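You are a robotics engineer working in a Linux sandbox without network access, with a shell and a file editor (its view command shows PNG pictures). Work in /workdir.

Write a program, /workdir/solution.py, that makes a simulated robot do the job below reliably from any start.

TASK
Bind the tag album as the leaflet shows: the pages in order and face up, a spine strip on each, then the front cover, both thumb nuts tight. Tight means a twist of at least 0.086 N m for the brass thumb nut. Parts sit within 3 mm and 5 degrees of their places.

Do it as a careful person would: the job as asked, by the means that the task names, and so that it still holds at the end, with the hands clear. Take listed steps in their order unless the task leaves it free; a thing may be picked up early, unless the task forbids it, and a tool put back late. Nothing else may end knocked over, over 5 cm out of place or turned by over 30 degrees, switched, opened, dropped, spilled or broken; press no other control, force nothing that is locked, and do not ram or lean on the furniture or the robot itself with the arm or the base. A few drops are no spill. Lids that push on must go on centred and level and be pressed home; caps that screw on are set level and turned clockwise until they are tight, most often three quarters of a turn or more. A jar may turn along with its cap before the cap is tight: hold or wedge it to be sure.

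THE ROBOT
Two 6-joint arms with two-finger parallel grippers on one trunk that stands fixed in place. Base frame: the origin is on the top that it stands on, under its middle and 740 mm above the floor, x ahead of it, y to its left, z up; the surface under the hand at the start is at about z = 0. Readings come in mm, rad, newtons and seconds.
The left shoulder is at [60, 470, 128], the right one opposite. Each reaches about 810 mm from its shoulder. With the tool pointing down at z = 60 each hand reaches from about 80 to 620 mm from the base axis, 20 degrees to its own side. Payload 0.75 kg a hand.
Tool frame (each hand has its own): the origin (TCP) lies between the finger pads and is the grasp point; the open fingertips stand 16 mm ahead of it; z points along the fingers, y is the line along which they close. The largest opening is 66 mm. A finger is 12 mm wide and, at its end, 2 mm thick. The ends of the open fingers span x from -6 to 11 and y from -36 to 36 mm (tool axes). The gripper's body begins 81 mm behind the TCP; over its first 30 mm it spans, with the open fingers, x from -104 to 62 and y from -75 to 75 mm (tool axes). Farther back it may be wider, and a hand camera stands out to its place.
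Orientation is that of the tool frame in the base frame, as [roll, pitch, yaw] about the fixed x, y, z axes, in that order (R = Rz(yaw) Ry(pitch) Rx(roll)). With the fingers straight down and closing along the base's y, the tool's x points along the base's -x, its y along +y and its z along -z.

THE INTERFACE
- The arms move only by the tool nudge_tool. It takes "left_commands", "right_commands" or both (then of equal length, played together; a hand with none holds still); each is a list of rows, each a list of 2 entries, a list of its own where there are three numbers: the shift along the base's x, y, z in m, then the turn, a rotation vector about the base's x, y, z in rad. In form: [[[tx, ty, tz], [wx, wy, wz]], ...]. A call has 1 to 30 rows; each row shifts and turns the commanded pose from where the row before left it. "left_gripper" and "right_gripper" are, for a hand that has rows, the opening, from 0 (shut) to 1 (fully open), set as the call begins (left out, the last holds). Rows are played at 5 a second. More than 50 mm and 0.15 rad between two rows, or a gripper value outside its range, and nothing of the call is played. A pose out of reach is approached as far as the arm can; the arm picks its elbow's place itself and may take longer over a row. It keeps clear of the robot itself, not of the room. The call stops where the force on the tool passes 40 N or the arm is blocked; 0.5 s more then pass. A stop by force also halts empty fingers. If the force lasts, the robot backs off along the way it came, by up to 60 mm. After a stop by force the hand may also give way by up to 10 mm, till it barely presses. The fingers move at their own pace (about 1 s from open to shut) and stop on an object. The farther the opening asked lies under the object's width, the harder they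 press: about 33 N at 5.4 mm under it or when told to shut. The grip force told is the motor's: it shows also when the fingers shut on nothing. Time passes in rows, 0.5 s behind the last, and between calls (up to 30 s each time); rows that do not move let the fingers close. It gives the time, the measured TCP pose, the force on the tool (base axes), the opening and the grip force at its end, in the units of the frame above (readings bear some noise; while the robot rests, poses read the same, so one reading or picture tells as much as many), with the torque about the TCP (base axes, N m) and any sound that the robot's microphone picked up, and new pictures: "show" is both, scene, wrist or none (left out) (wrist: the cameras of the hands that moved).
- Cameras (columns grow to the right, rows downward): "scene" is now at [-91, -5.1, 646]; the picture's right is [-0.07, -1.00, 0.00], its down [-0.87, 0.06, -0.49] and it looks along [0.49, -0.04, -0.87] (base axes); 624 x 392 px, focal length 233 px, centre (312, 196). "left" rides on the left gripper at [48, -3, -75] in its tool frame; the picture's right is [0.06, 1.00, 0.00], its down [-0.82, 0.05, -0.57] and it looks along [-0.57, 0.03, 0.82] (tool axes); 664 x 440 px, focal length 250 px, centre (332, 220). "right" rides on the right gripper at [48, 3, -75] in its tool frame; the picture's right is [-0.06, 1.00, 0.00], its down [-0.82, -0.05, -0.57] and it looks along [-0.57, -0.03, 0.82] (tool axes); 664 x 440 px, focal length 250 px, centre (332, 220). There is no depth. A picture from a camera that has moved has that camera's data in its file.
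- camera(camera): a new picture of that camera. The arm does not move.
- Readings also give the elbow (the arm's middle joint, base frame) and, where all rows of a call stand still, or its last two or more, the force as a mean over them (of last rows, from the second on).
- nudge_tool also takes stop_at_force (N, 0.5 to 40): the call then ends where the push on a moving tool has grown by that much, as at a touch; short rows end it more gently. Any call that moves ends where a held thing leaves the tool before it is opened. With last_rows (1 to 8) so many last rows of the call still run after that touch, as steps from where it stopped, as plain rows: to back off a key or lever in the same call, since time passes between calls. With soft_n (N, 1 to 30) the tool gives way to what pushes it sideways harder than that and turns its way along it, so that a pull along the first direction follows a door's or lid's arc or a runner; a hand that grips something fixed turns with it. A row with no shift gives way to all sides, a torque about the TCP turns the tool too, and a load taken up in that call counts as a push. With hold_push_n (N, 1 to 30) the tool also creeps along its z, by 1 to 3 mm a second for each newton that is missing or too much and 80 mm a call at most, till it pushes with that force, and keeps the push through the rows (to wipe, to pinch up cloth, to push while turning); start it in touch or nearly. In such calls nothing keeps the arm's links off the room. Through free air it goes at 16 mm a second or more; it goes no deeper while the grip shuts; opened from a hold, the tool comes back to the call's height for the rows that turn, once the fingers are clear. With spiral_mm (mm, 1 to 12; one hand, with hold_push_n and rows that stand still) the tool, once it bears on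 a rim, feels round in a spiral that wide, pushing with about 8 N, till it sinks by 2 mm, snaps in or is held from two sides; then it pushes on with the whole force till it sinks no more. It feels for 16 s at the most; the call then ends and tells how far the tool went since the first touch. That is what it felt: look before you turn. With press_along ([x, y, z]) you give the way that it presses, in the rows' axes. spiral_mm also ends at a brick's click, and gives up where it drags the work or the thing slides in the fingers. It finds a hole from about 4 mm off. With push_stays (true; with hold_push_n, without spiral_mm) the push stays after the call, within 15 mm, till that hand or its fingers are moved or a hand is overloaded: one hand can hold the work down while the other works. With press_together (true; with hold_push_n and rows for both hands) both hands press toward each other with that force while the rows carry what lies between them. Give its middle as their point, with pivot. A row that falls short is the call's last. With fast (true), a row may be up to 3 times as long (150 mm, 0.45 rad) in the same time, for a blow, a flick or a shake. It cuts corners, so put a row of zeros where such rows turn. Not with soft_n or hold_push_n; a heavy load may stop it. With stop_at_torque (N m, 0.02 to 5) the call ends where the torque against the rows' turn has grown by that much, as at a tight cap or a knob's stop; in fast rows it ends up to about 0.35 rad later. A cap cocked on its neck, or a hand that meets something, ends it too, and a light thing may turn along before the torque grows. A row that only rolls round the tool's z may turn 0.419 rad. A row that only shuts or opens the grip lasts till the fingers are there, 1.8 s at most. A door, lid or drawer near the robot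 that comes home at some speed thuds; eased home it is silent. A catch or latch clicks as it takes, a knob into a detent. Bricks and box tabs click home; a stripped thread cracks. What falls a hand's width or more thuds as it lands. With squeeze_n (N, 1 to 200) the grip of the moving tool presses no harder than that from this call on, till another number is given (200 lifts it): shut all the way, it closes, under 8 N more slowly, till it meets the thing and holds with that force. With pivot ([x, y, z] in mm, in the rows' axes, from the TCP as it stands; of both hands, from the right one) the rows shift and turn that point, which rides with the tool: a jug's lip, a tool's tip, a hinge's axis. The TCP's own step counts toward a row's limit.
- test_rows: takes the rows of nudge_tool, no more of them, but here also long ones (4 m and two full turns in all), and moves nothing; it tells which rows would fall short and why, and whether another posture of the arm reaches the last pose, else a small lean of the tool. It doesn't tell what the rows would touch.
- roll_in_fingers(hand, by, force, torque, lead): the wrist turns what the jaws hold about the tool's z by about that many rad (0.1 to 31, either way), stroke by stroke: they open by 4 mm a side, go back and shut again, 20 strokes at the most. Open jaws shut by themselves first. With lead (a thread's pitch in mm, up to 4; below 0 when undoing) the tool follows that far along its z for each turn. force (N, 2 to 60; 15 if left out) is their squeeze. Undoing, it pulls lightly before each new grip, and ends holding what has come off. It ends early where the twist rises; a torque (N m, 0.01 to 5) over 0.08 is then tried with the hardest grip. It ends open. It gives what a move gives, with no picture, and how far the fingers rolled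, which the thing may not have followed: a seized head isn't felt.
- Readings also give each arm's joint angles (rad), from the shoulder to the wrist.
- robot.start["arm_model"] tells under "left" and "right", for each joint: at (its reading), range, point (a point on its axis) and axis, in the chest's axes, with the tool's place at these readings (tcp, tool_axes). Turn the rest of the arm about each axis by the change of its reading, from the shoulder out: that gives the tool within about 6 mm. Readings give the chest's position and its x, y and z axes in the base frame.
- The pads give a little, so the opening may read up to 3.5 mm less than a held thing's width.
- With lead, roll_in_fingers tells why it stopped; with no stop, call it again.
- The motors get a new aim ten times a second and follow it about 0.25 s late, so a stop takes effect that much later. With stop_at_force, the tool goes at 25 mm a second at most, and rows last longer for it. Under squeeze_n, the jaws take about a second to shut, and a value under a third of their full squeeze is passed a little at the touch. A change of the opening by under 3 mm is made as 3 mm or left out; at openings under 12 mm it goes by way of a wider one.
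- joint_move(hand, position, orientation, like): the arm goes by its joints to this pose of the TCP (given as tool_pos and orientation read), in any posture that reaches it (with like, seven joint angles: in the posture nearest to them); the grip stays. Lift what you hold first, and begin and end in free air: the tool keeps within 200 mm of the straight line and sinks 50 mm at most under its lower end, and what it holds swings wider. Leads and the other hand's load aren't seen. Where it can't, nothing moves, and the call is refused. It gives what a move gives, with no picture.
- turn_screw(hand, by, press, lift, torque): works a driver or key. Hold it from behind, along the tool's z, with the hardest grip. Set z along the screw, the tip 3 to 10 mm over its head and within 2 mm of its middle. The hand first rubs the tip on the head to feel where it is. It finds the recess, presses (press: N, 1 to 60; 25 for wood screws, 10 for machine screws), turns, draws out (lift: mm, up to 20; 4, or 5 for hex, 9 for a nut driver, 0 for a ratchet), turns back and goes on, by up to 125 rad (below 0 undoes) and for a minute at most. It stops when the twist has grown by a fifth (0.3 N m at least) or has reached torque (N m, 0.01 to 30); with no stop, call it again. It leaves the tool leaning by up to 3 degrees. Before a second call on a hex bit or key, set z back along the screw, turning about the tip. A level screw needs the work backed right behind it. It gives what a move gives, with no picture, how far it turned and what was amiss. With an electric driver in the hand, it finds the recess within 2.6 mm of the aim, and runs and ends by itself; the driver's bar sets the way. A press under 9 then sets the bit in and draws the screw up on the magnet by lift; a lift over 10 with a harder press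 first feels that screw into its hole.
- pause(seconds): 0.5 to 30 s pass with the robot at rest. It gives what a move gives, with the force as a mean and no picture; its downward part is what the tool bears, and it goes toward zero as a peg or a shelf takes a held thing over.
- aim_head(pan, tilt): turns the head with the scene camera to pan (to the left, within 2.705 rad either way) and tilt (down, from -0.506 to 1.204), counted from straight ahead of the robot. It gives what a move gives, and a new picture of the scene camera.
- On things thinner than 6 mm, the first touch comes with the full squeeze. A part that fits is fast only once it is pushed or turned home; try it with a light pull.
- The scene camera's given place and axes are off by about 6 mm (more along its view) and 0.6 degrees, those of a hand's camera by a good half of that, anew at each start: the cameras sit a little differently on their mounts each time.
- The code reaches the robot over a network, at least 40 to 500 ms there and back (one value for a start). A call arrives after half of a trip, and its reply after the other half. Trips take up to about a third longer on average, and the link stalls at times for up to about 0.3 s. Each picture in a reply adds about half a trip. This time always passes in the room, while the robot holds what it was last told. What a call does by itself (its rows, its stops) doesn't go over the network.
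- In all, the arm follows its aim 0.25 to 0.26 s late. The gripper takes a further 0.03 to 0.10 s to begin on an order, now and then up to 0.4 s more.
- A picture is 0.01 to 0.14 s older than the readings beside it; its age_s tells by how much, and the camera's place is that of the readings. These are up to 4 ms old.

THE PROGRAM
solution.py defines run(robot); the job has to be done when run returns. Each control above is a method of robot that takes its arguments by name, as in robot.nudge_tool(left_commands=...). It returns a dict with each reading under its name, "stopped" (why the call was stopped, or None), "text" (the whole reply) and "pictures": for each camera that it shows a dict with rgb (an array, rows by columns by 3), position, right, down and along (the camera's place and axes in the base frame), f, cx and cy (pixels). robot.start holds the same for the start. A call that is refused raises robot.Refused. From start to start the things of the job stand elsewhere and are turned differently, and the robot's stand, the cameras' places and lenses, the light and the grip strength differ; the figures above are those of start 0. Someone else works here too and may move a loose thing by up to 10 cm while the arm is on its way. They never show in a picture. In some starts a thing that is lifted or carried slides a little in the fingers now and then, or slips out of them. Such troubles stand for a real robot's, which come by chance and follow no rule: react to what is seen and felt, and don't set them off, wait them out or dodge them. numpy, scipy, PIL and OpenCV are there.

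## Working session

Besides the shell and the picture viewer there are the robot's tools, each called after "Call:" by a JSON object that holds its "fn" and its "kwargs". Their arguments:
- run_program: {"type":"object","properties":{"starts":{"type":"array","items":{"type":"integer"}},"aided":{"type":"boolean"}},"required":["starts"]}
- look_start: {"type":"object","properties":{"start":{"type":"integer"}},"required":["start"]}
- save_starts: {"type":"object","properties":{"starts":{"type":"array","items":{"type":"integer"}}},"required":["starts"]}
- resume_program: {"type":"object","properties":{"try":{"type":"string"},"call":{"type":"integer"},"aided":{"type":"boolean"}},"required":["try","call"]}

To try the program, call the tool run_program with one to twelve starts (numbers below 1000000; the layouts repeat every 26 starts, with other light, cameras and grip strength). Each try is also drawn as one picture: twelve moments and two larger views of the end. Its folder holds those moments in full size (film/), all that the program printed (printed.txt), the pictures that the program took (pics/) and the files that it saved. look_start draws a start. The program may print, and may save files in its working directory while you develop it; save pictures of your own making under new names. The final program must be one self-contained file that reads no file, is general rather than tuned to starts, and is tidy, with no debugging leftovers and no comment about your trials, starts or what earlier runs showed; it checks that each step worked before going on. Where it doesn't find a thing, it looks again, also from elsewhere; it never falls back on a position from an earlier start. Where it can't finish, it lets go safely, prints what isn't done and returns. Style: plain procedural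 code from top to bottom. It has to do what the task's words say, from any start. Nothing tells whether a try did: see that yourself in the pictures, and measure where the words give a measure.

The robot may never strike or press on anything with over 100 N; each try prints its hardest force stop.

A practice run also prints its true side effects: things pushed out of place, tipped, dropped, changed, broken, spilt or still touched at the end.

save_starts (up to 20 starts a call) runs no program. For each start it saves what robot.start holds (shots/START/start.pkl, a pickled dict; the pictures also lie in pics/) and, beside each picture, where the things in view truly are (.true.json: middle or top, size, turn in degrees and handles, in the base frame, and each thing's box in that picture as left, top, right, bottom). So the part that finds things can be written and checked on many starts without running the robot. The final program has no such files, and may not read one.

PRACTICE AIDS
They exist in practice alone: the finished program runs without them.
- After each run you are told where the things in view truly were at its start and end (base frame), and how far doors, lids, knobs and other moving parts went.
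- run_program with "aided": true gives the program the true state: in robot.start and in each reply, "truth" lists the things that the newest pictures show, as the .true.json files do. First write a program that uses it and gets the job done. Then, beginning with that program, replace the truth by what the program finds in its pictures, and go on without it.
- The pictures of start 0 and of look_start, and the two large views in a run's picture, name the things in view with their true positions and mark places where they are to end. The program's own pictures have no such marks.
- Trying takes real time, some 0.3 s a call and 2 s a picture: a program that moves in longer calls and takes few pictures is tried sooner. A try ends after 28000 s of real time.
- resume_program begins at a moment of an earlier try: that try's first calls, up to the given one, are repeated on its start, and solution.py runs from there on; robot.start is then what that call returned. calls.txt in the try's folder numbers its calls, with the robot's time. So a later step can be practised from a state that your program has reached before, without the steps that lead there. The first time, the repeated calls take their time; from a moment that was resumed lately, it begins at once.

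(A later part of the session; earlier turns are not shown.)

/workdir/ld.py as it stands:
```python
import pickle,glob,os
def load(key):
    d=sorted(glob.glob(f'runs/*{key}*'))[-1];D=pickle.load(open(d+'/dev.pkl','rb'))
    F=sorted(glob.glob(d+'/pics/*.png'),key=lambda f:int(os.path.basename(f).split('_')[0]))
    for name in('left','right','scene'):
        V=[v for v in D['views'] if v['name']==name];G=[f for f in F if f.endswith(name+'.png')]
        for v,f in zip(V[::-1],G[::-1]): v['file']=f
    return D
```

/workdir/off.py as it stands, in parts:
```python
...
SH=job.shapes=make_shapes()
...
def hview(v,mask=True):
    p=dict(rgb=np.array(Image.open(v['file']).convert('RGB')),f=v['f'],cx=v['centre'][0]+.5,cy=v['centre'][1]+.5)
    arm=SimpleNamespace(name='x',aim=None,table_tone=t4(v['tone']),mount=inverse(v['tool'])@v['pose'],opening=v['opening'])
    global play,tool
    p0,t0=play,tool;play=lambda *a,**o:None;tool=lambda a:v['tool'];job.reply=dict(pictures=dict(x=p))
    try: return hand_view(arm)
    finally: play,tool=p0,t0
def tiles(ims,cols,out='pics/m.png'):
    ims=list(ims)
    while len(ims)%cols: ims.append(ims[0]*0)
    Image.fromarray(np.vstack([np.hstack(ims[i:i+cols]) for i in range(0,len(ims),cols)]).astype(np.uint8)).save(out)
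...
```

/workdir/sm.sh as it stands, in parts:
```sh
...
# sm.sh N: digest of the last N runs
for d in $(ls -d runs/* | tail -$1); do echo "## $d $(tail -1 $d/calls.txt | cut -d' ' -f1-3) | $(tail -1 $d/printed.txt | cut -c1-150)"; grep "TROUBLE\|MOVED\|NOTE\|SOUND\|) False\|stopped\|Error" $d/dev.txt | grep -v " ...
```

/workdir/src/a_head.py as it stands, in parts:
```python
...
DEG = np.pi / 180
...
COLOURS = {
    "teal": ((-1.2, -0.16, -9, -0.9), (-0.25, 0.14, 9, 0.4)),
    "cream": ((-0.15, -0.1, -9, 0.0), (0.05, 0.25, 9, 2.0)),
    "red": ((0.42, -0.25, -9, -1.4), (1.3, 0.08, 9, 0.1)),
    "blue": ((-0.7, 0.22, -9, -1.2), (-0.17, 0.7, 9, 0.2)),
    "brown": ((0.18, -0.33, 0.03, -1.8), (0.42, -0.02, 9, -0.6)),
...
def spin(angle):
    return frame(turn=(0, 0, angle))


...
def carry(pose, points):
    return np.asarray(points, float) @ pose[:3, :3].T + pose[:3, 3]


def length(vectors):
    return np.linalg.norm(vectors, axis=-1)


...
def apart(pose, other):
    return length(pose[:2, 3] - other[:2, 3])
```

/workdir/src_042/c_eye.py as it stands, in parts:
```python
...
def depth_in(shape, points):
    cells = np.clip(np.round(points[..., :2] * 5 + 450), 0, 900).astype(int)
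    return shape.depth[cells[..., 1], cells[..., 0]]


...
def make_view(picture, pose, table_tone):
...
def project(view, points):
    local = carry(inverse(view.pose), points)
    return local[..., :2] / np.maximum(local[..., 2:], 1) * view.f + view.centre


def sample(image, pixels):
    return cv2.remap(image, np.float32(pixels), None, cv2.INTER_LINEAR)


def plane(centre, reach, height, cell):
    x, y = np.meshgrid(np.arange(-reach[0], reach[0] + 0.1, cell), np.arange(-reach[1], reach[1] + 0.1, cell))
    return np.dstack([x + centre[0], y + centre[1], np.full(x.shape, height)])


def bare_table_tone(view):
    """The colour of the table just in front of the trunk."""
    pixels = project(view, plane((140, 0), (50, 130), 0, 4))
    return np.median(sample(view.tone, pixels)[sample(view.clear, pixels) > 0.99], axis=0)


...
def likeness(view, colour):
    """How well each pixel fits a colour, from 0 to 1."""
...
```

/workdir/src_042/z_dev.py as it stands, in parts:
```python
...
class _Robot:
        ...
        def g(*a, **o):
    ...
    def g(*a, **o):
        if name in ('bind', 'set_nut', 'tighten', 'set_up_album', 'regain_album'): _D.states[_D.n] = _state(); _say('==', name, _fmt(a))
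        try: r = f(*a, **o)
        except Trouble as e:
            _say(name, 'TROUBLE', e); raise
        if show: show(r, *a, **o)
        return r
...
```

View /workdir/pics/m.png

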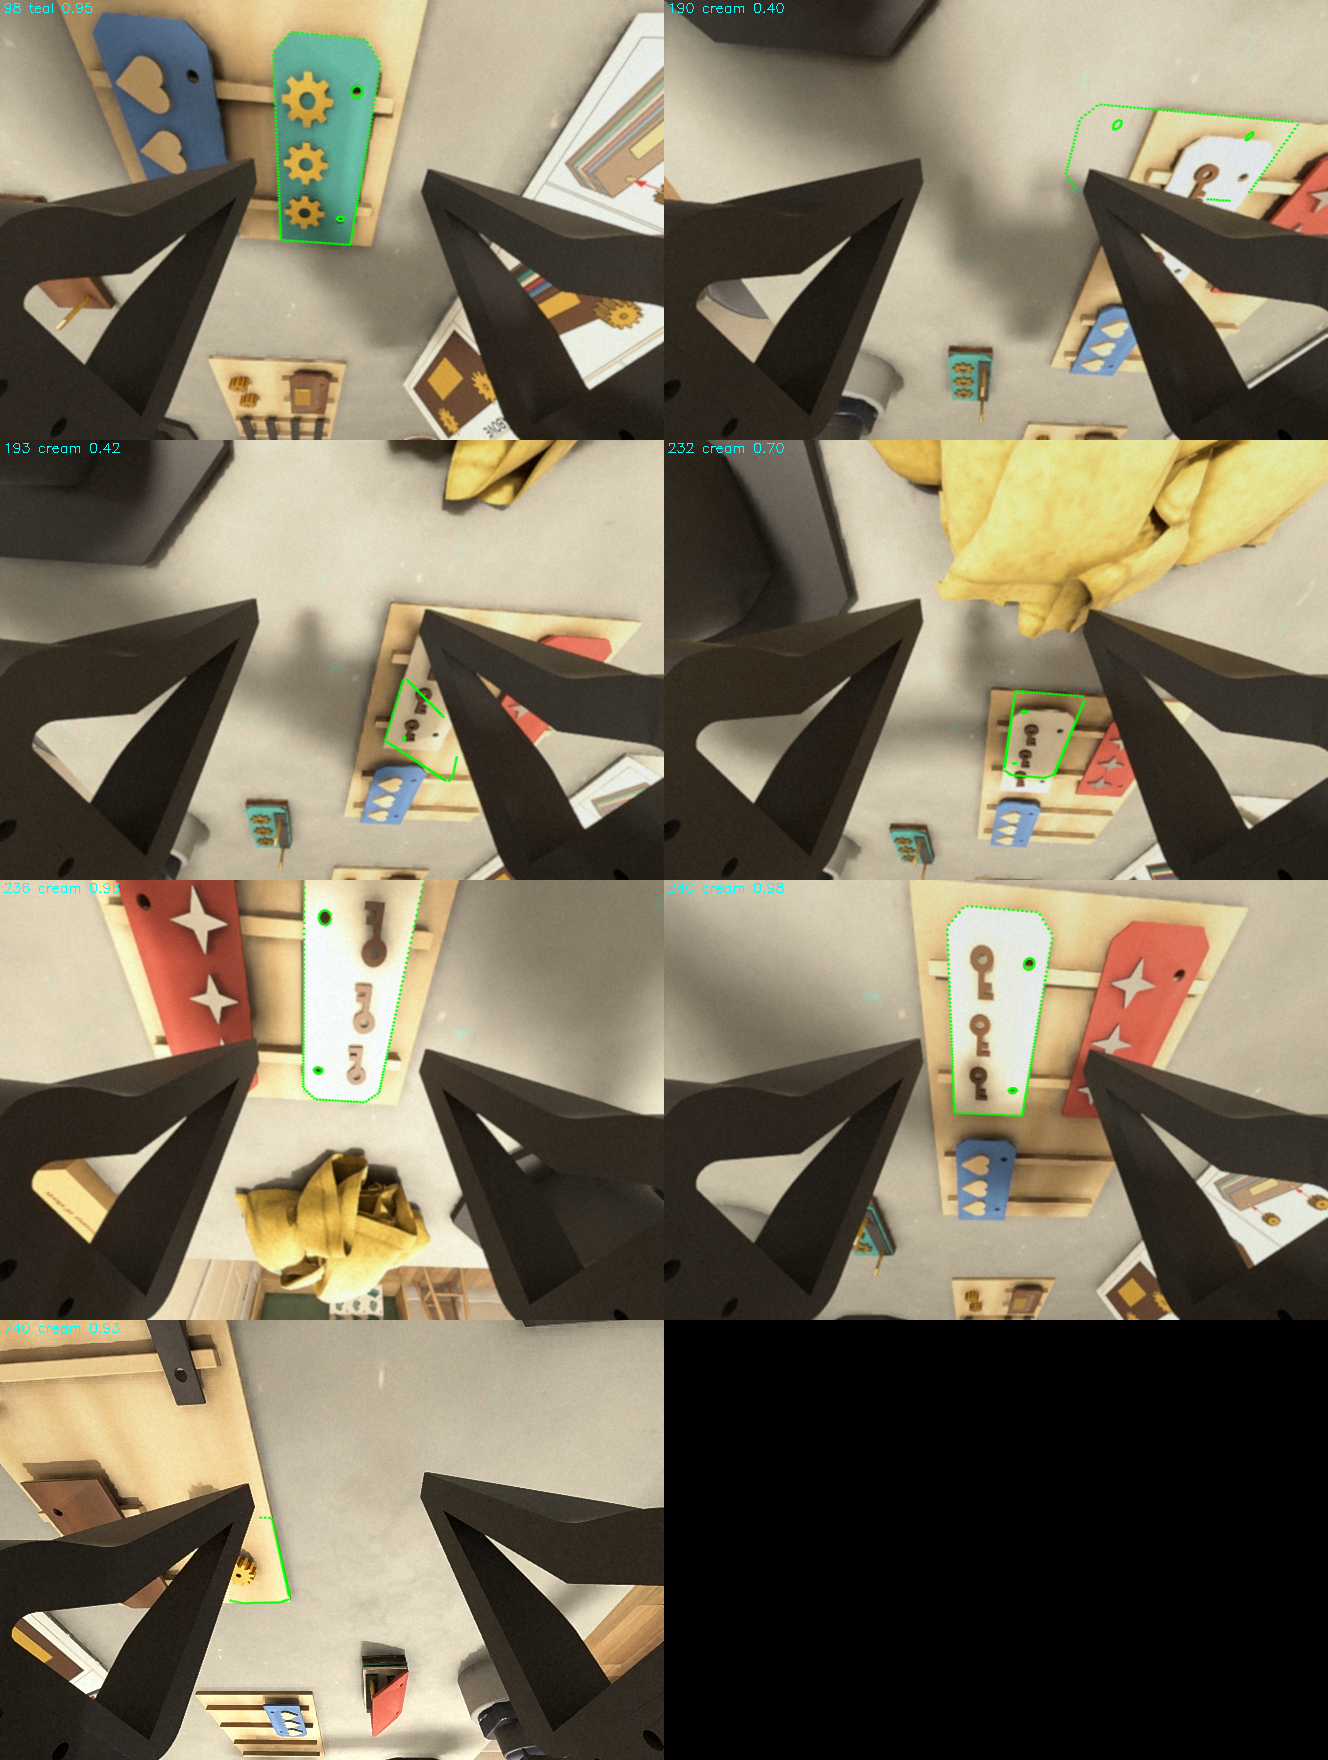

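```bash
cd /workdir; cat > /tmp/c1.py <<'E'
exec(open('off.py').read())
ims=[]
for key in ('045_start14','045_start23','041_start13','033_start11','033_start10','032_start8','030_start7','030_start6','030_start4','030_start1','029_start0','029_start2'):
    D=load(key);log=open(sorted(glob.glob(f'runs/*{key}*'))[-1]+'/dev.txt').read().split('\n')
    L=[l for l in log if 'survey cream' in l][:1]
    if not L: continue
    n=int(L[0][1:L[0].index(']')]);v=[v for v in D['views'] if v['n']==n][0];print(key,L[0],v['file'])
    p=dict(rgb=np.array(Image.open(v['file']).convert('RGB')),f=v['f'],cx=v['centre'][0]+.5,cy=v['centre'][1]+.5)
    w=make_view(p,v['pose'],np.zeros(4));w.tone-=bare_table_tone(w)
    a=likeness(w,'cream')
    ims.append(np.hstack([w.rgb[140:280,60:340],np.dstack([a*255]*3)[140:280,60:340]]))
tiles(ims,2)
Image.open('pics/m.png').resize((1680,210*((len(ims)+1)//2))).save('pics/m.png')
E
python3 /tmp/c1.py
```

```text
045_start14 [184] survey cream page [(182, 501), (140, 321), (227, 351), (185, 186), (314, 201), (218, 135)] runs/045_start14/pics/216_scene.png
045_start23 [151] survey cream page [(299, 384), (161, 540), (116, 327), (212, 330), (290, -480), (161, 288)] runs/045_start23/pics/183_scene.png
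041_start13 [170] survey cream page [(245, 459), (170, 507), (110, 336), (86, 87), (161, 318), (230, -402)] runs/041_start13/pics/203_scene.png
033_start11 [209] survey cream page [(260, 390), (185, 447), (131, 306), (170, 123), (233, -465), (86, 78)] runs/033_start11/pics/246_scene.png
033_start10 [240] survey cream page [(263, 414), (185, 459), (134, 312), (400, 63), (236, -468), (86, 81)] runs/033_start10/pics/279_scene.png
032_start8 [165] survey cream page [(173, 510), (131, 324), (218, 366), (167, 195), (400, 411), (167, 390)] runs/032_start8/pics/198_scene.png
030_start7 [274] survey cream page [(305, 441), (113, 315), (215, 336), (170, 540), (362, -501), (293, -432)] runs/030_start7/pics/316_scene.png
030_start6 [163] survey cream page [(296, 321), (200, 402), (164, 540), (137, 348), (182, 324), (170, 186)] runs/030_start6/pics/197_scene.png
030_start4 [182] survey cream page [(167, 525), (191, 381), (296, 234), (140, 369), (170, 216), (400, 540)] runs/030_start4/pics/219_scene.png
030_start1 [303] survey cream page [(314, 372), (164, 510), (224, 393), (119, 345), (188, 135), (380, 462)] runs/030_start1/pics/350_scene.png
029_start0 [324] survey cream page [(311, 234), (167, 513), (158, 369), (392, 534)] runs/029_start0/pics/370_scene.png
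029_start2 [165] survey cream page [(302, 363), (182, 513), (227, 0)] runs/029_start2/pics/199_scene.png
```

View /workdir/pics/m.png

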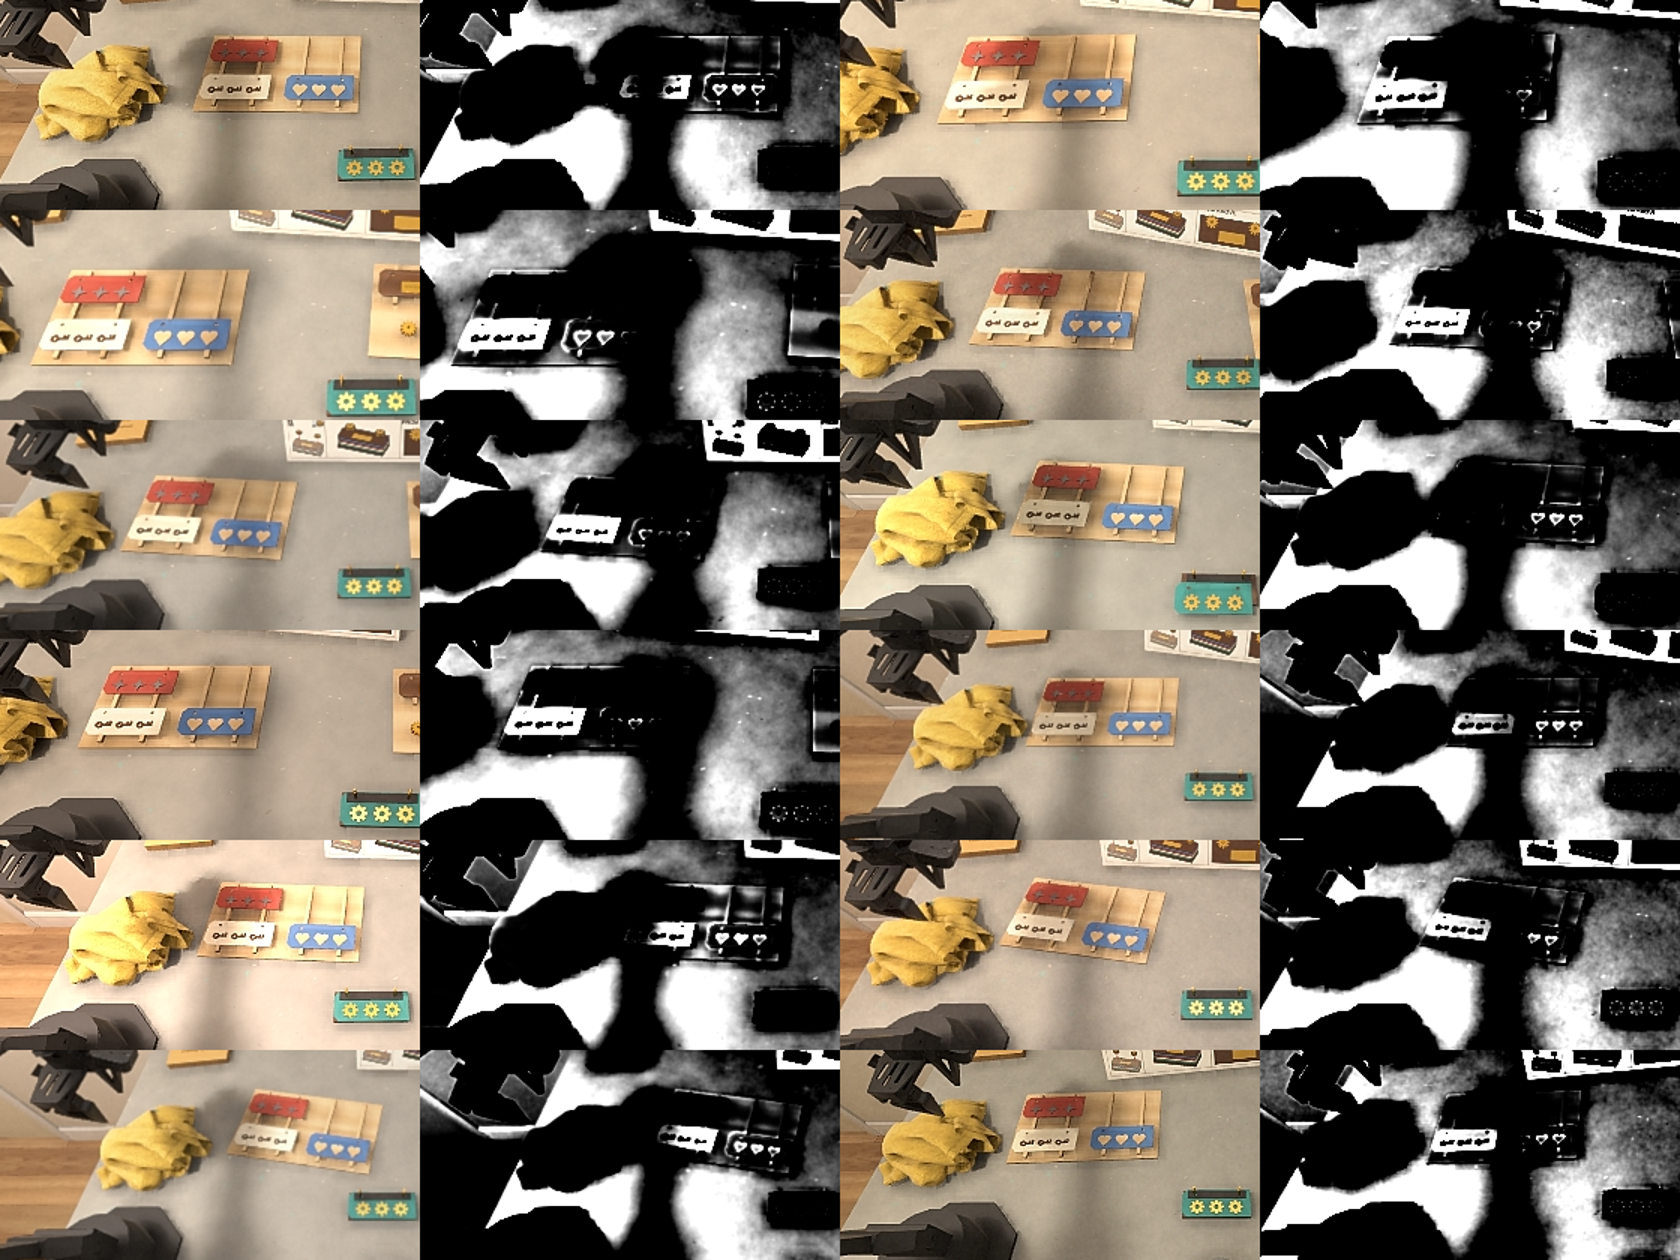

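```bash
cd /workdir; cat > /tmp/c2.py <<'E'
exec(open('off.py').read())
import re
# data sets: (view, centre, reach, cell, truth xy)
S=[]
for key in ('045_start14','045_start23','041_start13','033_start11','033_start10','032_start8','030_start7','030_start6','030_start4','030_start1','029_start0','029_start2','034_start10','035_start10','036_start10','037_start10','038_start10','039_start10','042_start13','043_start13'):
    try: D=load(key)
    except Exception as e: continue
    log=open(sorted(glob.glob(f'runs/*{key}*'))[-1]+'/dev.txt').read().split('\n')
    good=[]
    for l in log:
        m=re.match(r'\[(\d+)\]   measure cream page \[\((\S+) (\S+) (\S+) \| \S+ \S+ \S+\) (\S+)\]',l)
        if m and float(m[5])>.9 and int(m[1])!=740: good.append((int(m[1]),float(m[2]),float(m[3]),float(m[4])))
    for v in D['views']:
        if 'file' not in v: continue
        nxt=[g for g in good if g[0]>=v['n']]
        if not nxt: continue
        if v['name']=='scene' and any(l.startswith(f"[{v['n']}] survey cream") for l in log):
            p=dict(rgb=np.array(Image.open(v['file']).convert('RGB')),f=v['f'],cx=v['centre'][0]+.5,cy=v['centre'][1]+.5)
            w=make_view(p,v['pose'],np.zeros(4));w.tone-=bare_table_tone(w)
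            S.append((key+' S%d'%v['n'],w,(260,0),(180,540),3,nxt[0][1:]))
        elif v['name']!='scene' and any(l.startswith(f"[{v['n']}]   measure cream") for l in log) and length(v['tool'][:2,3]-nxt[0][1:3])<150 and not any('bind' in l and '==' in l and v['n']<int(l[1:l.index(']')])<nxt[0][0] for l in log):
            S.append((key+' H%d'%v['n'],hview(v),v['tool'][:2,3],(130,130),2,nxt[0][1:]))
pickle.dump(S,open('/tmp/cream.pkl','wb'));print(len(S))
E
python3 /tmp/c2.py; cat > /tmp/c3.py <<'E'
exec(open('off.py').read())
S=pickle.load(open('/tmp/cream.pkl','rb'))
def neutral(view):
    low, high = np.float32(COLOURS['cream'])
    beyond = np.maximum(np.maximum(low - view.tone, view.tone - high), 0) / np.float32([0.05, 0.06, 0.05, 0.35])
    return np.exp(-0.5 * (beyond[..., :3] ** 2).sum(axis=2)) / (1 + beyond[..., 3] ** 2)
def loc2(view, shape, centre, reach, height, cell, mode):
    half = np.ceil((length(shape.size) / 2 + 9) / cell) * cell
    grid = plane(centre, np.add(reach, half), height, cell)
    px=project(view, grid);clear=sample(view.clear,px)
    alike=sample(neutral(view)*view.clear,px)
    light=sample(view.tone[...,3]+view.tone[...,1],px)
    if mode==0: patch=sample(likeness(view,'cream')*view.clear,px)
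    elif mode in(1,2,3):
        k=int((18,30,42)[mode-1]/cell)|1
        dark=cv2.erode(cv2.GaussianBlur(light,(0,0),1)+9*(1-clear),np.ones((k,k),np.uint8))
        patch=alike*np.clip((light-dark-.08)/.15,0,1)
    else:
        k=int((70,90)[mode-4]/cell)|1
        l=np.clip(light,-1,1)
        patch=alike*np.clip((l-cv2.blur(l,(k,k)))/.1,0,1)
    yaws = np.arange(0, np.pi, 5 * DEG)
    scores = []
    for yaw in yaws:
        depth = depth_in(shape, carry(spin(-yaw), plane((0, 0), (half, half), 0, cell)))
        inside, around = depth < -0.5, (depth > 2) & (depth < 9)
        scores.append(cv2.filter2D(patch, -1, np.float32(inside / inside.sum() - around / around.sum())))
    return scores,grid,yaws
def edge(view, shape, centre, reach, height, cell, mode):
    half = np.ceil((length(shape.size) / 2 + 9) / cell) * cell
    grid = plane(centre, np.add(reach, half), height, cell)
    px=project(view, grid);clear=sample(view.clear,px)
    alike=sample(neutral(view)*view.clear,px)
    light=cv2.GaussianBlur(sample(view.tone[...,3]+view.tone[...,1],px),(0,0),2.5/cell)
    gy,gx=np.gradient(light/cell);n=np.hypot(gx,gy)
    w=(cv2.erode(clear,np.ones((5,5)))>.99)*np.clip(n/(.02,.012)[mode%2],0,1)**2/(n+1e-6)
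    if mode>1: w*=cv2.dilate(alike,np.ones((3,3)))
    div=-(np.gradient(gx*w,axis=1)+np.gradient(gy*w,axis=0))
    yaws = np.arange(0, np.pi, 5 * DEG)
    scores = []
    for yaw in yaws:
        depth = depth_in(shape, carry(spin(-yaw), plane((0, 0), (half, half), 0, cell)))
        inside=np.float32(np.clip(.5-depth/cell,0,1))
        scores.append(cv2.filter2D(np.float32(div),-1,inside)*cell/368*cv2.filter2D(alike,-1,inside/inside.sum()))
    return scores,grid,yaws
def rank(r,centre,reach,t):
    scores,grid,yaws=r
    best = np.max(scores, axis=0) * np.all(np.abs(grid[..., :2] - centre) <= reach, axis=2)
    d=length(grid[...,:2]-t[:2])
    a,b=best[d<20].max(),best[d>45].max()
    return '%.2f/%.2f%s'%(a,b,'*' if a<b else ' ')
for name,view,centre,reach,cell,t in S:
    print('%-18s z%2d'%(name,t[2]),*[rank(loc2(view,SH['cream page'],centre,reach,17,cell,m),centre,reach,t) for m in (0,2,4)],'|',*[rank(edge(view,SH['cream page'],centre,reach,17,cell,m),centre,reach,t) for m in (0,1,2,3)])
E
python3 /tmp/c3.py
```

```text
101
045_start14 S184   z18 0.31/0.45* 0.77/0.45  0.77/0.57  | 0.74/0.39  0.75/0.50  0.67/0.36  0.67/0.48 
045_start14 H187   z18 0.36/0.45* 0.56/0.45  0.53/0.52  | 0.43/0.32  0.43/0.37  0.42/0.31  0.42/0.34 
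045_start14 H190   z18 0.22/0.43* 0.10/0.58* 0.14/0.47* | 0.07/0.38* 0.07/0.52* 0.06/0.36* 0.07/0.50*
045_start14 H193   z18 0.32/0.36* 0.47/0.48* 0.43/0.51* | 0.23/0.39* 0.23/0.40* 0.20/0.37* 0.20/0.38*
045_start14 H196   z18 0.37/0.46* 0.31/0.42* 0.33/0.53* | 0.22/0.42* 0.23/0.60* 0.21/0.40* 0.22/0.57*
045_start14 H199   z18 0.35/0.44* 0.32/0.43* 0.36/0.45* | 0.22/0.31* 0.22/0.32* 0.21/0.22* 0.21/0.24*
045_start14 H202   z18 0.04/0.31* 0.02/0.47* 0.03/0.41* | 0.01/0.35* 0.02/0.45* 0.01/0.32* 0.02/0.42*
045_start14 H229   z18 0.24/0.45* 0.14/0.47* 0.22/0.51* | 0.15/0.43* 0.16/0.51* 0.15/0.41* 0.15/0.47*
045_start14 H236   z18 0.63/0.56  0.53/0.48  0.53/0.59* | 0.63/0.49  0.64/0.50  0.63/0.49  0.64/0.50 
045_start14 H240   z17 0.66/0.46  0.64/0.44  0.64/0.45  | 0.81/0.30  0.81/0.35  0.80/0.30  0.80/0.35 
045_start23 S151   z16 0.51/0.48  0.68/0.42  0.72/0.51  | 0.80/0.41  0.83/0.50  0.78/0.37  0.80/0.49 
045_start23 H153   z16 0.62/0.47  0.52/0.40  0.58/0.49  | 0.71/0.29  0.74/0.32  0.68/0.25  0.70/0.26 
041_start13 S170   z18 0.69/0.51  0.73/0.45  0.78/0.48  | 0.86/0.52  0.87/0.53  0.86/0.48  0.86/0.50 
041_start13 H172   z18 0.69/0.50  0.61/0.38  0.72/0.52  | 0.80/0.32  0.80/0.35  0.78/0.29  0.79/0.29 
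041_start13 H174   z18 0.61/0.49  0.58/0.36  0.60/0.57  | 0.74/0.26  0.76/0.30  0.73/0.26  0.75/0.27 
041_start13 H198   z12 0.55/0.28  0.68/0.44  0.51/0.49  | 0.27/0.45* 0.26/0.50* 0.27/0.40* 0.26/0.43*
041_start13 S203   z12 0.67/0.48  0.73/0.45  0.79/0.45  | 0.85/0.45  0.87/0.46  0.85/0.45  0.87/0.46 
041_start13 H205   z12 0.57/0.38  0.61/0.44  0.67/0.51  | 0.56/0.35  0.59/0.39  0.47/0.28  0.49/0.32 
041_start13 H207   z12 0.58/0.35  0.62/0.42  0.67/0.54  | 0.52/0.32  0.57/0.37  0.42/0.28  0.46/0.30 
041_start13 H234   z12 0.57/0.34  0.61/0.41  0.66/0.53  | 0.51/0.31  0.56/0.36  0.42/0.28  0.45/0.32 
041_start13 H263   z 9 0.67/0.37  0.56/0.42  0.59/0.52  | 0.46/0.31  0.47/0.35  0.38/0.29  0.37/0.33 
041_start13 H291   z 9 0.65/0.39  0.57/0.40  0.60/0.54  | 0.52/0.35  0.55/0.36  0.40/0.34  0.40/0.35 
041_start13 H322   z 2 0.63/0.35  0.47/0.40  0.43/0.52* | 0.43/0.28  0.43/0.32  0.43/0.26  0.43/0.28 
041_start13 H342   z 2 0.62/0.34  0.46/0.41  0.48/0.53* | 0.42/0.28  0.43/0.31  0.42/0.27  0.43/0.30 
041_start13 H375   z 1 0.64/0.36  0.44/0.41  0.48/0.51* | 0.50/0.28  0.50/0.31  0.49/0.27  0.49/0.30 
041_start13 H396   z 2 0.64/0.36  0.44/0.40  0.52/0.51  | 0.50/0.27  0.50/0.30  0.46/0.26  0.46/0.28 
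041_start13 H429   z 1 0.64/0.36  0.43/0.40  0.54/0.51  | 0.53/0.29  0.53/0.32  0.45/0.27  0.44/0.30 
041_start13 H448   z 1 0.66/0.37  0.42/0.41  0.54/0.51  | 0.55/0.32  0.54/0.34  0.48/0.31  0.48/0.33 
041_start13 H480   z 1 0.66/0.39  0.44/0.42  0.50/0.50  | 0.51/0.31  0.50/0.34  0.45/0.30  0.45/0.34 
033_start11 S209   z19 0.58/0.55  0.72/0.42  0.74/0.53  | 0.85/0.47  0.86/0.53  0.84/0.43  0.85/0.47 
033_start11 H211   z19 0.66/0.38  0.64/0.35  0.64/0.41  | 0.74/0.26  0.78/0.29  0.73/0.25  0.75/0.26 
033_start11 H233   z19 0.62/0.37  0.63/0.36  0.60/0.47  | 0.74/0.28  0.76/0.30  0.73/0.25  0.74/0.25 
033_start10 S240   z17 0.69/0.63  0.65/0.45  0.70/0.59  | 0.87/0.60  0.88/0.66  0.86/0.55  0.86/0.60 
033_start10 H242   z17 0.65/0.42  0.66/0.36  0.64/0.50  | 0.76/0.31  0.77/0.32  0.73/0.27  0.74/0.27 
033_start10 H264   z12 0.57/0.29  0.68/0.42  0.59/0.47  | 0.30/0.38* 0.33/0.43* 0.26/0.23  0.25/0.26*
033_start10 H266   z12 0.60/0.38  0.61/0.44  0.70/0.46  | 0.63/0.31  0.64/0.35  0.52/0.27  0.52/0.29 
033_start10 H285   z12 0.59/0.38  0.57/0.45  0.68/0.46  | 0.57/0.29  0.59/0.34  0.46/0.27  0.48/0.29 
033_start10 H299   z12 0.58/0.37  0.62/0.42  0.69/0.45  | 0.62/0.29  0.62/0.34  0.49/0.26  0.49/0.28 
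033_start10 H316   z12 0.58/0.38  0.63/0.42  0.71/0.45  | 0.63/0.30  0.63/0.33  0.51/0.28  0.54/0.30 
032_start8 S165    z20 0.00/0.45* 0.66/0.46  0.65/0.53  | 0.61/0.41  0.64/0.46  0.53/0.34  0.57/0.45 
032_start8 H167    z20 0.19/0.42* 0.14/0.49* 0.16/0.53* | 0.11/0.40* 0.11/0.45* 0.11/0.39* 0.11/0.45*
032_start8 H171    z20 0.45/0.50* 0.56/0.44  0.54/0.52  | 0.26/0.39* 0.27/0.45* 0.25/0.37* 0.25/0.42*
032_start8 H195    z20 0.51/0.48  0.44/0.48* 0.48/0.49* | 0.31/0.37* 0.32/0.47* 0.31/0.37* 0.31/0.47*
032_start8 H198    z20 0.59/0.55  0.49/0.46  0.46/0.60* | 0.73/0.40  0.75/0.41  0.73/0.39  0.75/0.39 
032_start8 H201    z20 0.64/0.44  0.62/0.39  0.60/0.47  | 0.79/0.29  0.80/0.32  0.79/0.29  0.79/0.32 
030_start7 S274    z20 0.69/0.44  0.71/0.45  0.70/0.49  | 0.80/0.42  0.81/0.53  0.78/0.39  0.79/0.50 
030_start7 H277    z20 0.58/0.50  0.49/0.36  0.53/0.54* | 0.79/0.28  0.80/0.29  0.79/0.28  0.80/0.28 
030_start6 S163    z18 0.50/0.46  0.71/0.44  0.72/0.50  | 0.74/0.43  0.76/0.47  0.66/0.36  0.67/0.42 
030_start6 H166    z18 0.69/0.39  0.64/0.40  0.69/0.51  | 0.82/0.33  0.82/0.35  0.80/0.30  0.81/0.32 
030_start4 S182    z17 0.47/0.62* 0.65/0.53  0.72/0.59  | 0.76/0.43  0.78/0.51  0.68/0.41  0.69/0.48 
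030_start4 H184    z17 0.65/0.48  0.64/0.37  0.67/0.53  | 0.51/0.28  0.52/0.30  0.48/0.25  0.48/0.25 
030_start4 H186    z18 0.56/0.46  0.62/0.45  0.61/0.51  | 0.78/0.31  0.79/0.40  0.76/0.30  0.76/0.40 
030_start1 S303    z18 0.49/0.48  0.61/0.42  0.62/0.48  | 0.73/0.52  0.76/0.55  0.63/0.49  0.67/0.52 
030_start1 H305    z18 0.69/0.40  0.63/0.41  0.70/0.49  | 0.79/0.34  0.80/0.36  0.78/0.33  0.78/0.35 
030_start1 H307    z18 0.51/0.39  0.53/0.33  0.52/0.50  | 0.75/0.31  0.76/0.33  0.74/0.27  0.75/0.29 
029_start0 S324    z17 0.61/0.60  0.75/0.53  0.79/0.60  | 0.84/0.45  0.84/0.55  0.79/0.41  0.79/0.49 
029_start0 H327    z17 0.63/0.40  0.62/0.33  0.60/0.42  | 0.77/0.30  0.78/0.32  0.75/0.29  0.76/0.31 
029_start2 S165    z17 0.66/0.44  0.61/0.43  0.59/0.47  | 0.76/0.50  0.78/0.55  0.69/0.41  0.70/0.46 
029_start2 H167    z17 0.61/0.48  0.59/0.32  0.54/0.50  | 0.78/0.30  0.79/0.31  0.76/0.30  0.78/0.30 
029_start2 H193    z17 0.56/0.44  0.51/0.42  0.54/0.53  | 0.36/0.48* 0.36/0.61* 0.35/0.48* 0.35/0.61*
029_start2 H195    z17 0.79/0.50  0.76/0.44  0.78/0.58  | 0.70/0.39  0.70/0.46  0.69/0.34  0.69/0.37 
029_start2 H197    z18 0.67/0.44  0.63/0.35  0.64/0.48  | 0.76/0.32  0.78/0.33  0.74/0.29  0.76/0.29 
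034_start10 H264   z12 0.59/0.31  0.68/0.45  0.57/0.49  | 0.31/0.44* 0.33/0.48* 0.26/0.31* 0.26/0.34*
034_start10 H266   z12 0.60/0.38  0.61/0.43  0.69/0.45  | 0.61/0.29  0.62/0.34  0.51/0.27  0.54/0.30 
034_start10 H286   z11 0.60/0.37  0.61/0.43  0.67/0.44  | 0.56/0.30  0.57/0.33  0.46/0.29  0.47/0.32 
034_start10 H300   z11 0.65/0.39  0.61/0.46  0.64/0.45  | 0.53/0.30  0.54/0.35  0.45/0.29  0.46/0.31 
034_start10 H319   z10 0.62/0.35  0.58/0.44  0.64/0.44  | 0.53/0.26  0.54/0.29  0.41/0.24  0.42/0.28 
034_start10 H333   z10 0.65/0.39  0.61/0.43  0.63/0.44  | 0.57/0.30  0.58/0.35  0.47/0.26  0.49/0.27 
034_start10 H353   z10 0.62/0.38  0.60/0.44  0.66/0.43  | 0.62/0.28  0.63/0.31  0.50/0.27  0.51/0.30 
034_start10 H366   z10 0.68/0.40  0.62/0.46  0.62/0.46  | 0.58/0.30  0.60/0.34  0.50/0.29  0.52/0.33 
034_start10 H385   z10 0.64/0.37  0.57/0.44  0.64/0.45  | 0.56/0.29  0.59/0.31  0.46/0.28  0.49/0.31 
034_start10 H399   z10 0.65/0.39  0.60/0.43  0.66/0.45  | 0.59/0.28  0.60/0.31  0.48/0.28  0.49/0.31 
034_start10 H419   z10 0.64/0.37  0.58/0.45  0.63/0.45  | 0.59/0.28  0.60/0.31  0.47/0.27  0.51/0.30 
034_start10 H433   z10 0.68/0.40  0.60/0.44  0.63/0.46  | 0.60/0.29  0.63/0.32  0.50/0.28  0.53/0.32 
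034_start10 H452   z10 0.64/0.37  0.57/0.43  0.64/0.46  | 0.57/0.30  0.60/0.33  0.46/0.29  0.48/0.32 
034_start10 H466   z10 0.69/0.41  0.61/0.46  0.61/0.47  | 0.62/0.32  0.64/0.36  0.53/0.28  0.56/0.30 
034_start10 H484   z 3 0.62/0.39  0.51/0.42  0.48/0.46  | 0.43/0.38  0.44/0.45* 0.43/0.38  0.43/0.45*
034_start10 H486   z 3 0.60/0.35  0.46/0.37  0.45/0.50* | 0.43/0.45* 0.42/0.48* 0.42/0.45* 0.42/0.48*
035_start10 H264   z12 0.08/0.14* 0.28/0.32* 0.41/0.39  | 0.20/0.18  0.25/0.29* 0.18/0.15  0.23/0.23*
035_start10 H266   z12 0.05/0.13* 0.30/0.19  0.40/0.34  | 0.16/0.14  0.17/0.23* 0.12/0.13* 0.12/0.16*
036_start10 H264   z12 0.31/0.28  0.53/0.46  0.55/0.43  | 0.26/0.26  0.27/0.32* 0.17/0.25* 0.17/0.31*
036_start10 H266   z12 0.07/0.23* 0.09/0.50* 0.14/0.54* | 0.04/0.27* 0.04/0.28* 0.05/0.19* 0.05/0.24*
036_start10 H298   z12 0.25/0.30* 0.33/0.42* 0.33/0.39* | 0.09/0.31* 0.10/0.30* 0.09/0.30* 0.09/0.29*
037_start10 H264   z12 0.30/0.35* 0.39/0.46* 0.35/0.58* | 0.21/0.28* 0.24/0.31* 0.18/0.20* 0.21/0.27*
037_start10 H266   z12 0.12/0.33* 0.19/0.53* 0.26/0.68* | 0.08/0.32* 0.07/0.33* 0.07/0.29* 0.07/0.29*
037_start10 H295   z 9 0.01/0.35* 0.04/0.51* 0.04/0.60* | 0.06/0.28* 0.05/0.34* 0.01/0.22* 0.01/0.32*
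037_start10 H297   z 9 0.24/0.24* 0.34/0.34  0.39/0.33  | 0.15/0.26* 0.16/0.29* 0.13/0.22* 0.13/0.23*
039_start10 H264   z12 0.60/0.31  0.66/0.45  0.56/0.50  | 0.30/0.44* 0.32/0.48* 0.26/0.33* 0.25/0.36*
039_start10 H266   z12 0.58/0.37  0.62/0.42  0.70/0.46  | 0.64/0.29  0.64/0.33  0.51/0.28  0.52/0.30 
039_start10 H306   z 2 0.56/0.57* 0.46/0.47* 0.56/0.44  | 0.46/0.45  0.49/0.51* 0.44/0.44* 0.46/0.50*
042_start13 H322   z 1 0.20/0.37* 0.20/0.50* 0.26/0.43* | 0.10/0.22* 0.12/0.26* 0.07/0.14* 0.08/0.15*
042_start13 H346   z 1 0.19/0.33* 0.22/0.36* 0.21/0.29* | 0.08/0.17* 0.08/0.20* 0.06/0.11* 0.06/0.13*
042_start13 H348   z 1 0.22/0.28* 0.29/0.43* 0.28/0.47* | 0.12/0.25* 0.13/0.27* 0.08/0.18* 0.08/0.19*
042_start13 H370   z 3 0.20/0.31* 0.25/0.42* 0.31/0.41* | 0.14/0.22* 0.16/0.23* 0.09/0.16* 0.10/0.16*
042_start13 H397   z 3 0.16/0.32* 0.18/0.37* 0.24/0.36* | 0.08/0.17* 0.10/0.21* 0.04/0.12* 0.05/0.13*
042_start13 H419   z 3 0.20/0.37* 0.27/0.38* 0.29/0.33* | 0.13/0.21* 0.14/0.25* 0.07/0.12* 0.08/0.14*
043_start13 H322   z 2 0.63/0.34  0.45/0.40  0.42/0.51* | 0.43/0.27  0.44/0.30  0.43/0.27  0.44/0.29 
043_start13 H342   z 2 0.63/0.34  0.47/0.41  0.49/0.51* | 0.46/0.29  0.48/0.33  0.46/0.28  0.48/0.32 
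043_start13 H376   z 1 0.57/0.35  0.43/0.41  0.43/0.50* | 0.40/0.29  0.41/0.29  0.38/0.29  0.39/0.29 
043_start13 H378   z 1 0.57/0.35  0.40/0.42* 0.47/0.50* | 0.42/0.31  0.43/0.33  0.41/0.31  0.42/0.31 
043_start13 H413   z 3 0.47/0.58* 0.39/0.40* 0.49/0.43  | 0.38/0.39* 0.37/0.43* 0.36/0.39* 0.35/0.42*
```

```bash
cd /workdir; cat > /tmp/pl.py <<'E'
exec(open('off.py').read())
import collections
R=collections.defaultdict(list)
def stat(view,pose):
    pixels = project(view, carry(pose, plane((0, 0), (48, 12), 0, 1)))
    tone=sample(view.tone, pixels); clear=sample(view.clear, pixels) > 0.99
    tone=cv2.blur(tone,(2,2))
    step=length(tone[:,3:]-tone[:,:-3])[clear[:,3:]&clear[:,:-3]]
    return len(step), np.percentile(step,95) if len(step) else 0
for key in ('045_start14','045_start23','041_start13','041_start12','033_start11','033_start10','032_start8','030_start7','030_start6','030_start4','030_start1','029_start0','029_start2'):
    D=load(key)
    for v in D['views']:
        if v['name']=='scene' or 'file' not in v or v['opening']<64: continue
        F=[f for f in v['fits'] if f['colour'] in('teal','cream','red','blue','brown') and f['share']>.75]
        if not F: continue
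        f=max(F,key=lambda f:f['share'])
        if apart(f['pose'],v['tool'])>45: continue
        k=f['colour']
        if k=='brown' and f['pose'][2,3]<13: k='back'
        n,s=stat(hview(v),f['pose'])
        R[k].append((round(float(s),2),n,key[4:],v['n']))
for k,L in R.items():
    L.sort();print(k,len(L),L[:22] if k=='red' else L[:6],'...',L[-5:],'\n')
E
python3 /tmp/pl.py
```

```text
back 180 [(0.02, 2350, 'start12', 16), (0.02, 2350, 'start8', 18), (0.03, 2350, 'start0', 20), (0.03, 2350, 'start0', 26), (0.03, 2350, 'start0', 50), (0.03, 2350, 'start0', 59)] ... [(0.23, 2350, 'start14', 24), (0.24, 2350, 'start14', 28), (0.24, 2350, 'start14', 54), (0.25, 2350, 'start14', 18), (0.27, 2350, 'start14', 44)] 

teal 40 [(0.06, 2350, 'start10', 123), (0.63, 2350, 'start0', 275), (0.66, 2350, 'start11', 142), (0.73, 2350, 'start2', 76), (0.76, 2350, 'start6', 81), (0.82, 2350, 'start1', 219)] ... [(0.91, 2350, 'start11', 112), (0.91, 2350, 'start7', 232), (0.92, 2350, 'start10', 163), (0.99, 2350, 'start23', 109), (1.0, 2350, 'start13', 127)] 

cream 56 [(0.12, 2350, 'start14', 775), (0.36, 2350, 'start14', 236), (0.49, 2350, 'start8', 198), (0.51, 2350, 'start6', 201), (0.52, 2350, 'start2', 233), (0.52, 2350, 'start6', 166)] ... [(0.86, 2350, 'start13', 370), (0.86, 2350, 'start13', 391), (0.86, 2350, 'start13', 444), (0.86, 2350, 'start13', 476), (0.87, 2350, 'start13', 424)] 

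red 72 [(0.06, 2345, 'start14', 854), (0.06, 2350, 'start14', 364), (0.06, 2350, 'start14', 455), (0.06, 2350, 'start14', 546), (0.06, 2350, 'start14', 627), (0.06, 2350, 'start14', 636), (0.06, 2350, 'start14', 644), (0.06, 2350, 'start14', 653), (0.06, 2350, 'start14', 784), (0.06, 2350, 'start14', 815), (0.06, 2350, 'start14', 823), (0.06, 2350, 'start14', 856), (0.06, 2350, 'start14', 909), (0.06, 2350, 'start14', 948), (0.07, 2350, 'start14', 404), (0.07, 2350, 'start14', 413), (0.07, 2350, 'start14', 421), (0.07, 2350, 'start14', 437), (0.07, 2350, 'start14', 446), (0.07, 2350, 'start14', 464), (0.07, 2350, 'start14', 467), (0.07, 2350, 'start14', 549)] ... [(0.82, 2350, 'start1', 389), (0.82, 2350, 'start8', 283), (0.84, 2350, 'start2', 316), (0.85, 2350, 'start7', 550), (0.86, 2350, 'start23', 270)] 

blue 26 [(0.52, 2350, 'start23', 313), (0.54, 2350, 'start7', 598), (0.55, 2350, 'start1', 470), (0.56, 2350, 'start2', 400), (0.56, 2350, 'start6', 329), (0.59, 2350, 'start1', 472)] ... [(0.65, 2350, 'start0', 501), (0.66, 2350, 'start1', 506), (0.66, 2350, 'start7', 632), (0.68, 2350, 'start23', 347), (0.68, 2350, 'start8', 397)] 

brown 76 [(0.03, 2350, 'start6', 55), (0.08, 2350, 'start4', 40), (0.12, 2350, 'start4', 42), (0.16, 2350, 'start6', 21), (0.19, 2350, 'start4', 461), (0.22, 2341, 'start6', 16)] ... [(0.74, 2350, 'start7', 1503), (0.75, 2350, 'start7', 1495), (0.77, 2350, 'start0', 999), (0.79, 2350, 'start0', 986), (0.84, 2350, 'start23', 965)] 
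```

```bash
cd /workdir; cat >> /tmp/pl.py <<'E'
print([x for x in R['red'] if x[0]>.1][:8]); print(R['brown'][:22])
E
python3 /tmp/pl.py | tail -2; python3 sh.py 033_start10 123 1 1; cp pics/m.png /tmp/a.png; python3 sh.py 030_start4 461 1 1; cp pics/m.png /tmp/b.png;  python3 sh.py 045_start14 775,44 1 2; python3 -c "
from PIL import Image
import numpy as np
a,b,c=[np.array(Image.open(f)) for f in ('/tmp/a.png','/tmp/b.png','pics/m.png')]
Image.fromarray(np.vstack([np.hstack([a,b]),c])).save('pics/m.png')"
```

```text
[(0.39, 2350, 'start7', 385), (0.4, 2350, 'start7', 417), (0.4, 2350, 'start7', 444), (0.4, 2350, 'start7', 472), (0.4, 2350, 'start7', 498), (0.54, 2350, 'start14', 356), (0.55, 2350, 'start14', 871), (0.56, 2350, 'start14', 901)]
[(0.03, 2350, 'start6', 55), (0.08, 2350, 'start4', 40), (0.12, 2350, 'start4', 42), (0.16, 2350, 'start6', 21), (0.19, 2350, 'start4', 461), (0.22, 2341, 'start6', 16), (0.26, 2350, 'start23', 430), (0.28, 2350, 'start0', 640), (0.29, 2350, 'start8', 497), (0.3, 2350, 'start14', 1243), (0.3, 2350, 'start14', 1252), (0.3, 2350, 'start6', 452), (0.31, 2350, 'start14', 1234), (0.31, 2350, 'start23', 393), (0.31, 2350, 'start4', 16), (0.31, 2350, 'start7', 111), (0.32, 2350, 'start1', 610), (0.33, 2350, 'start6', 482), (0.34, 2350, 'start2', 621), (0.34, 2350, 'start6', 460), (0.34, 2350, 'start6', 480), (0.35, 2350, 'start7', 786)]
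```

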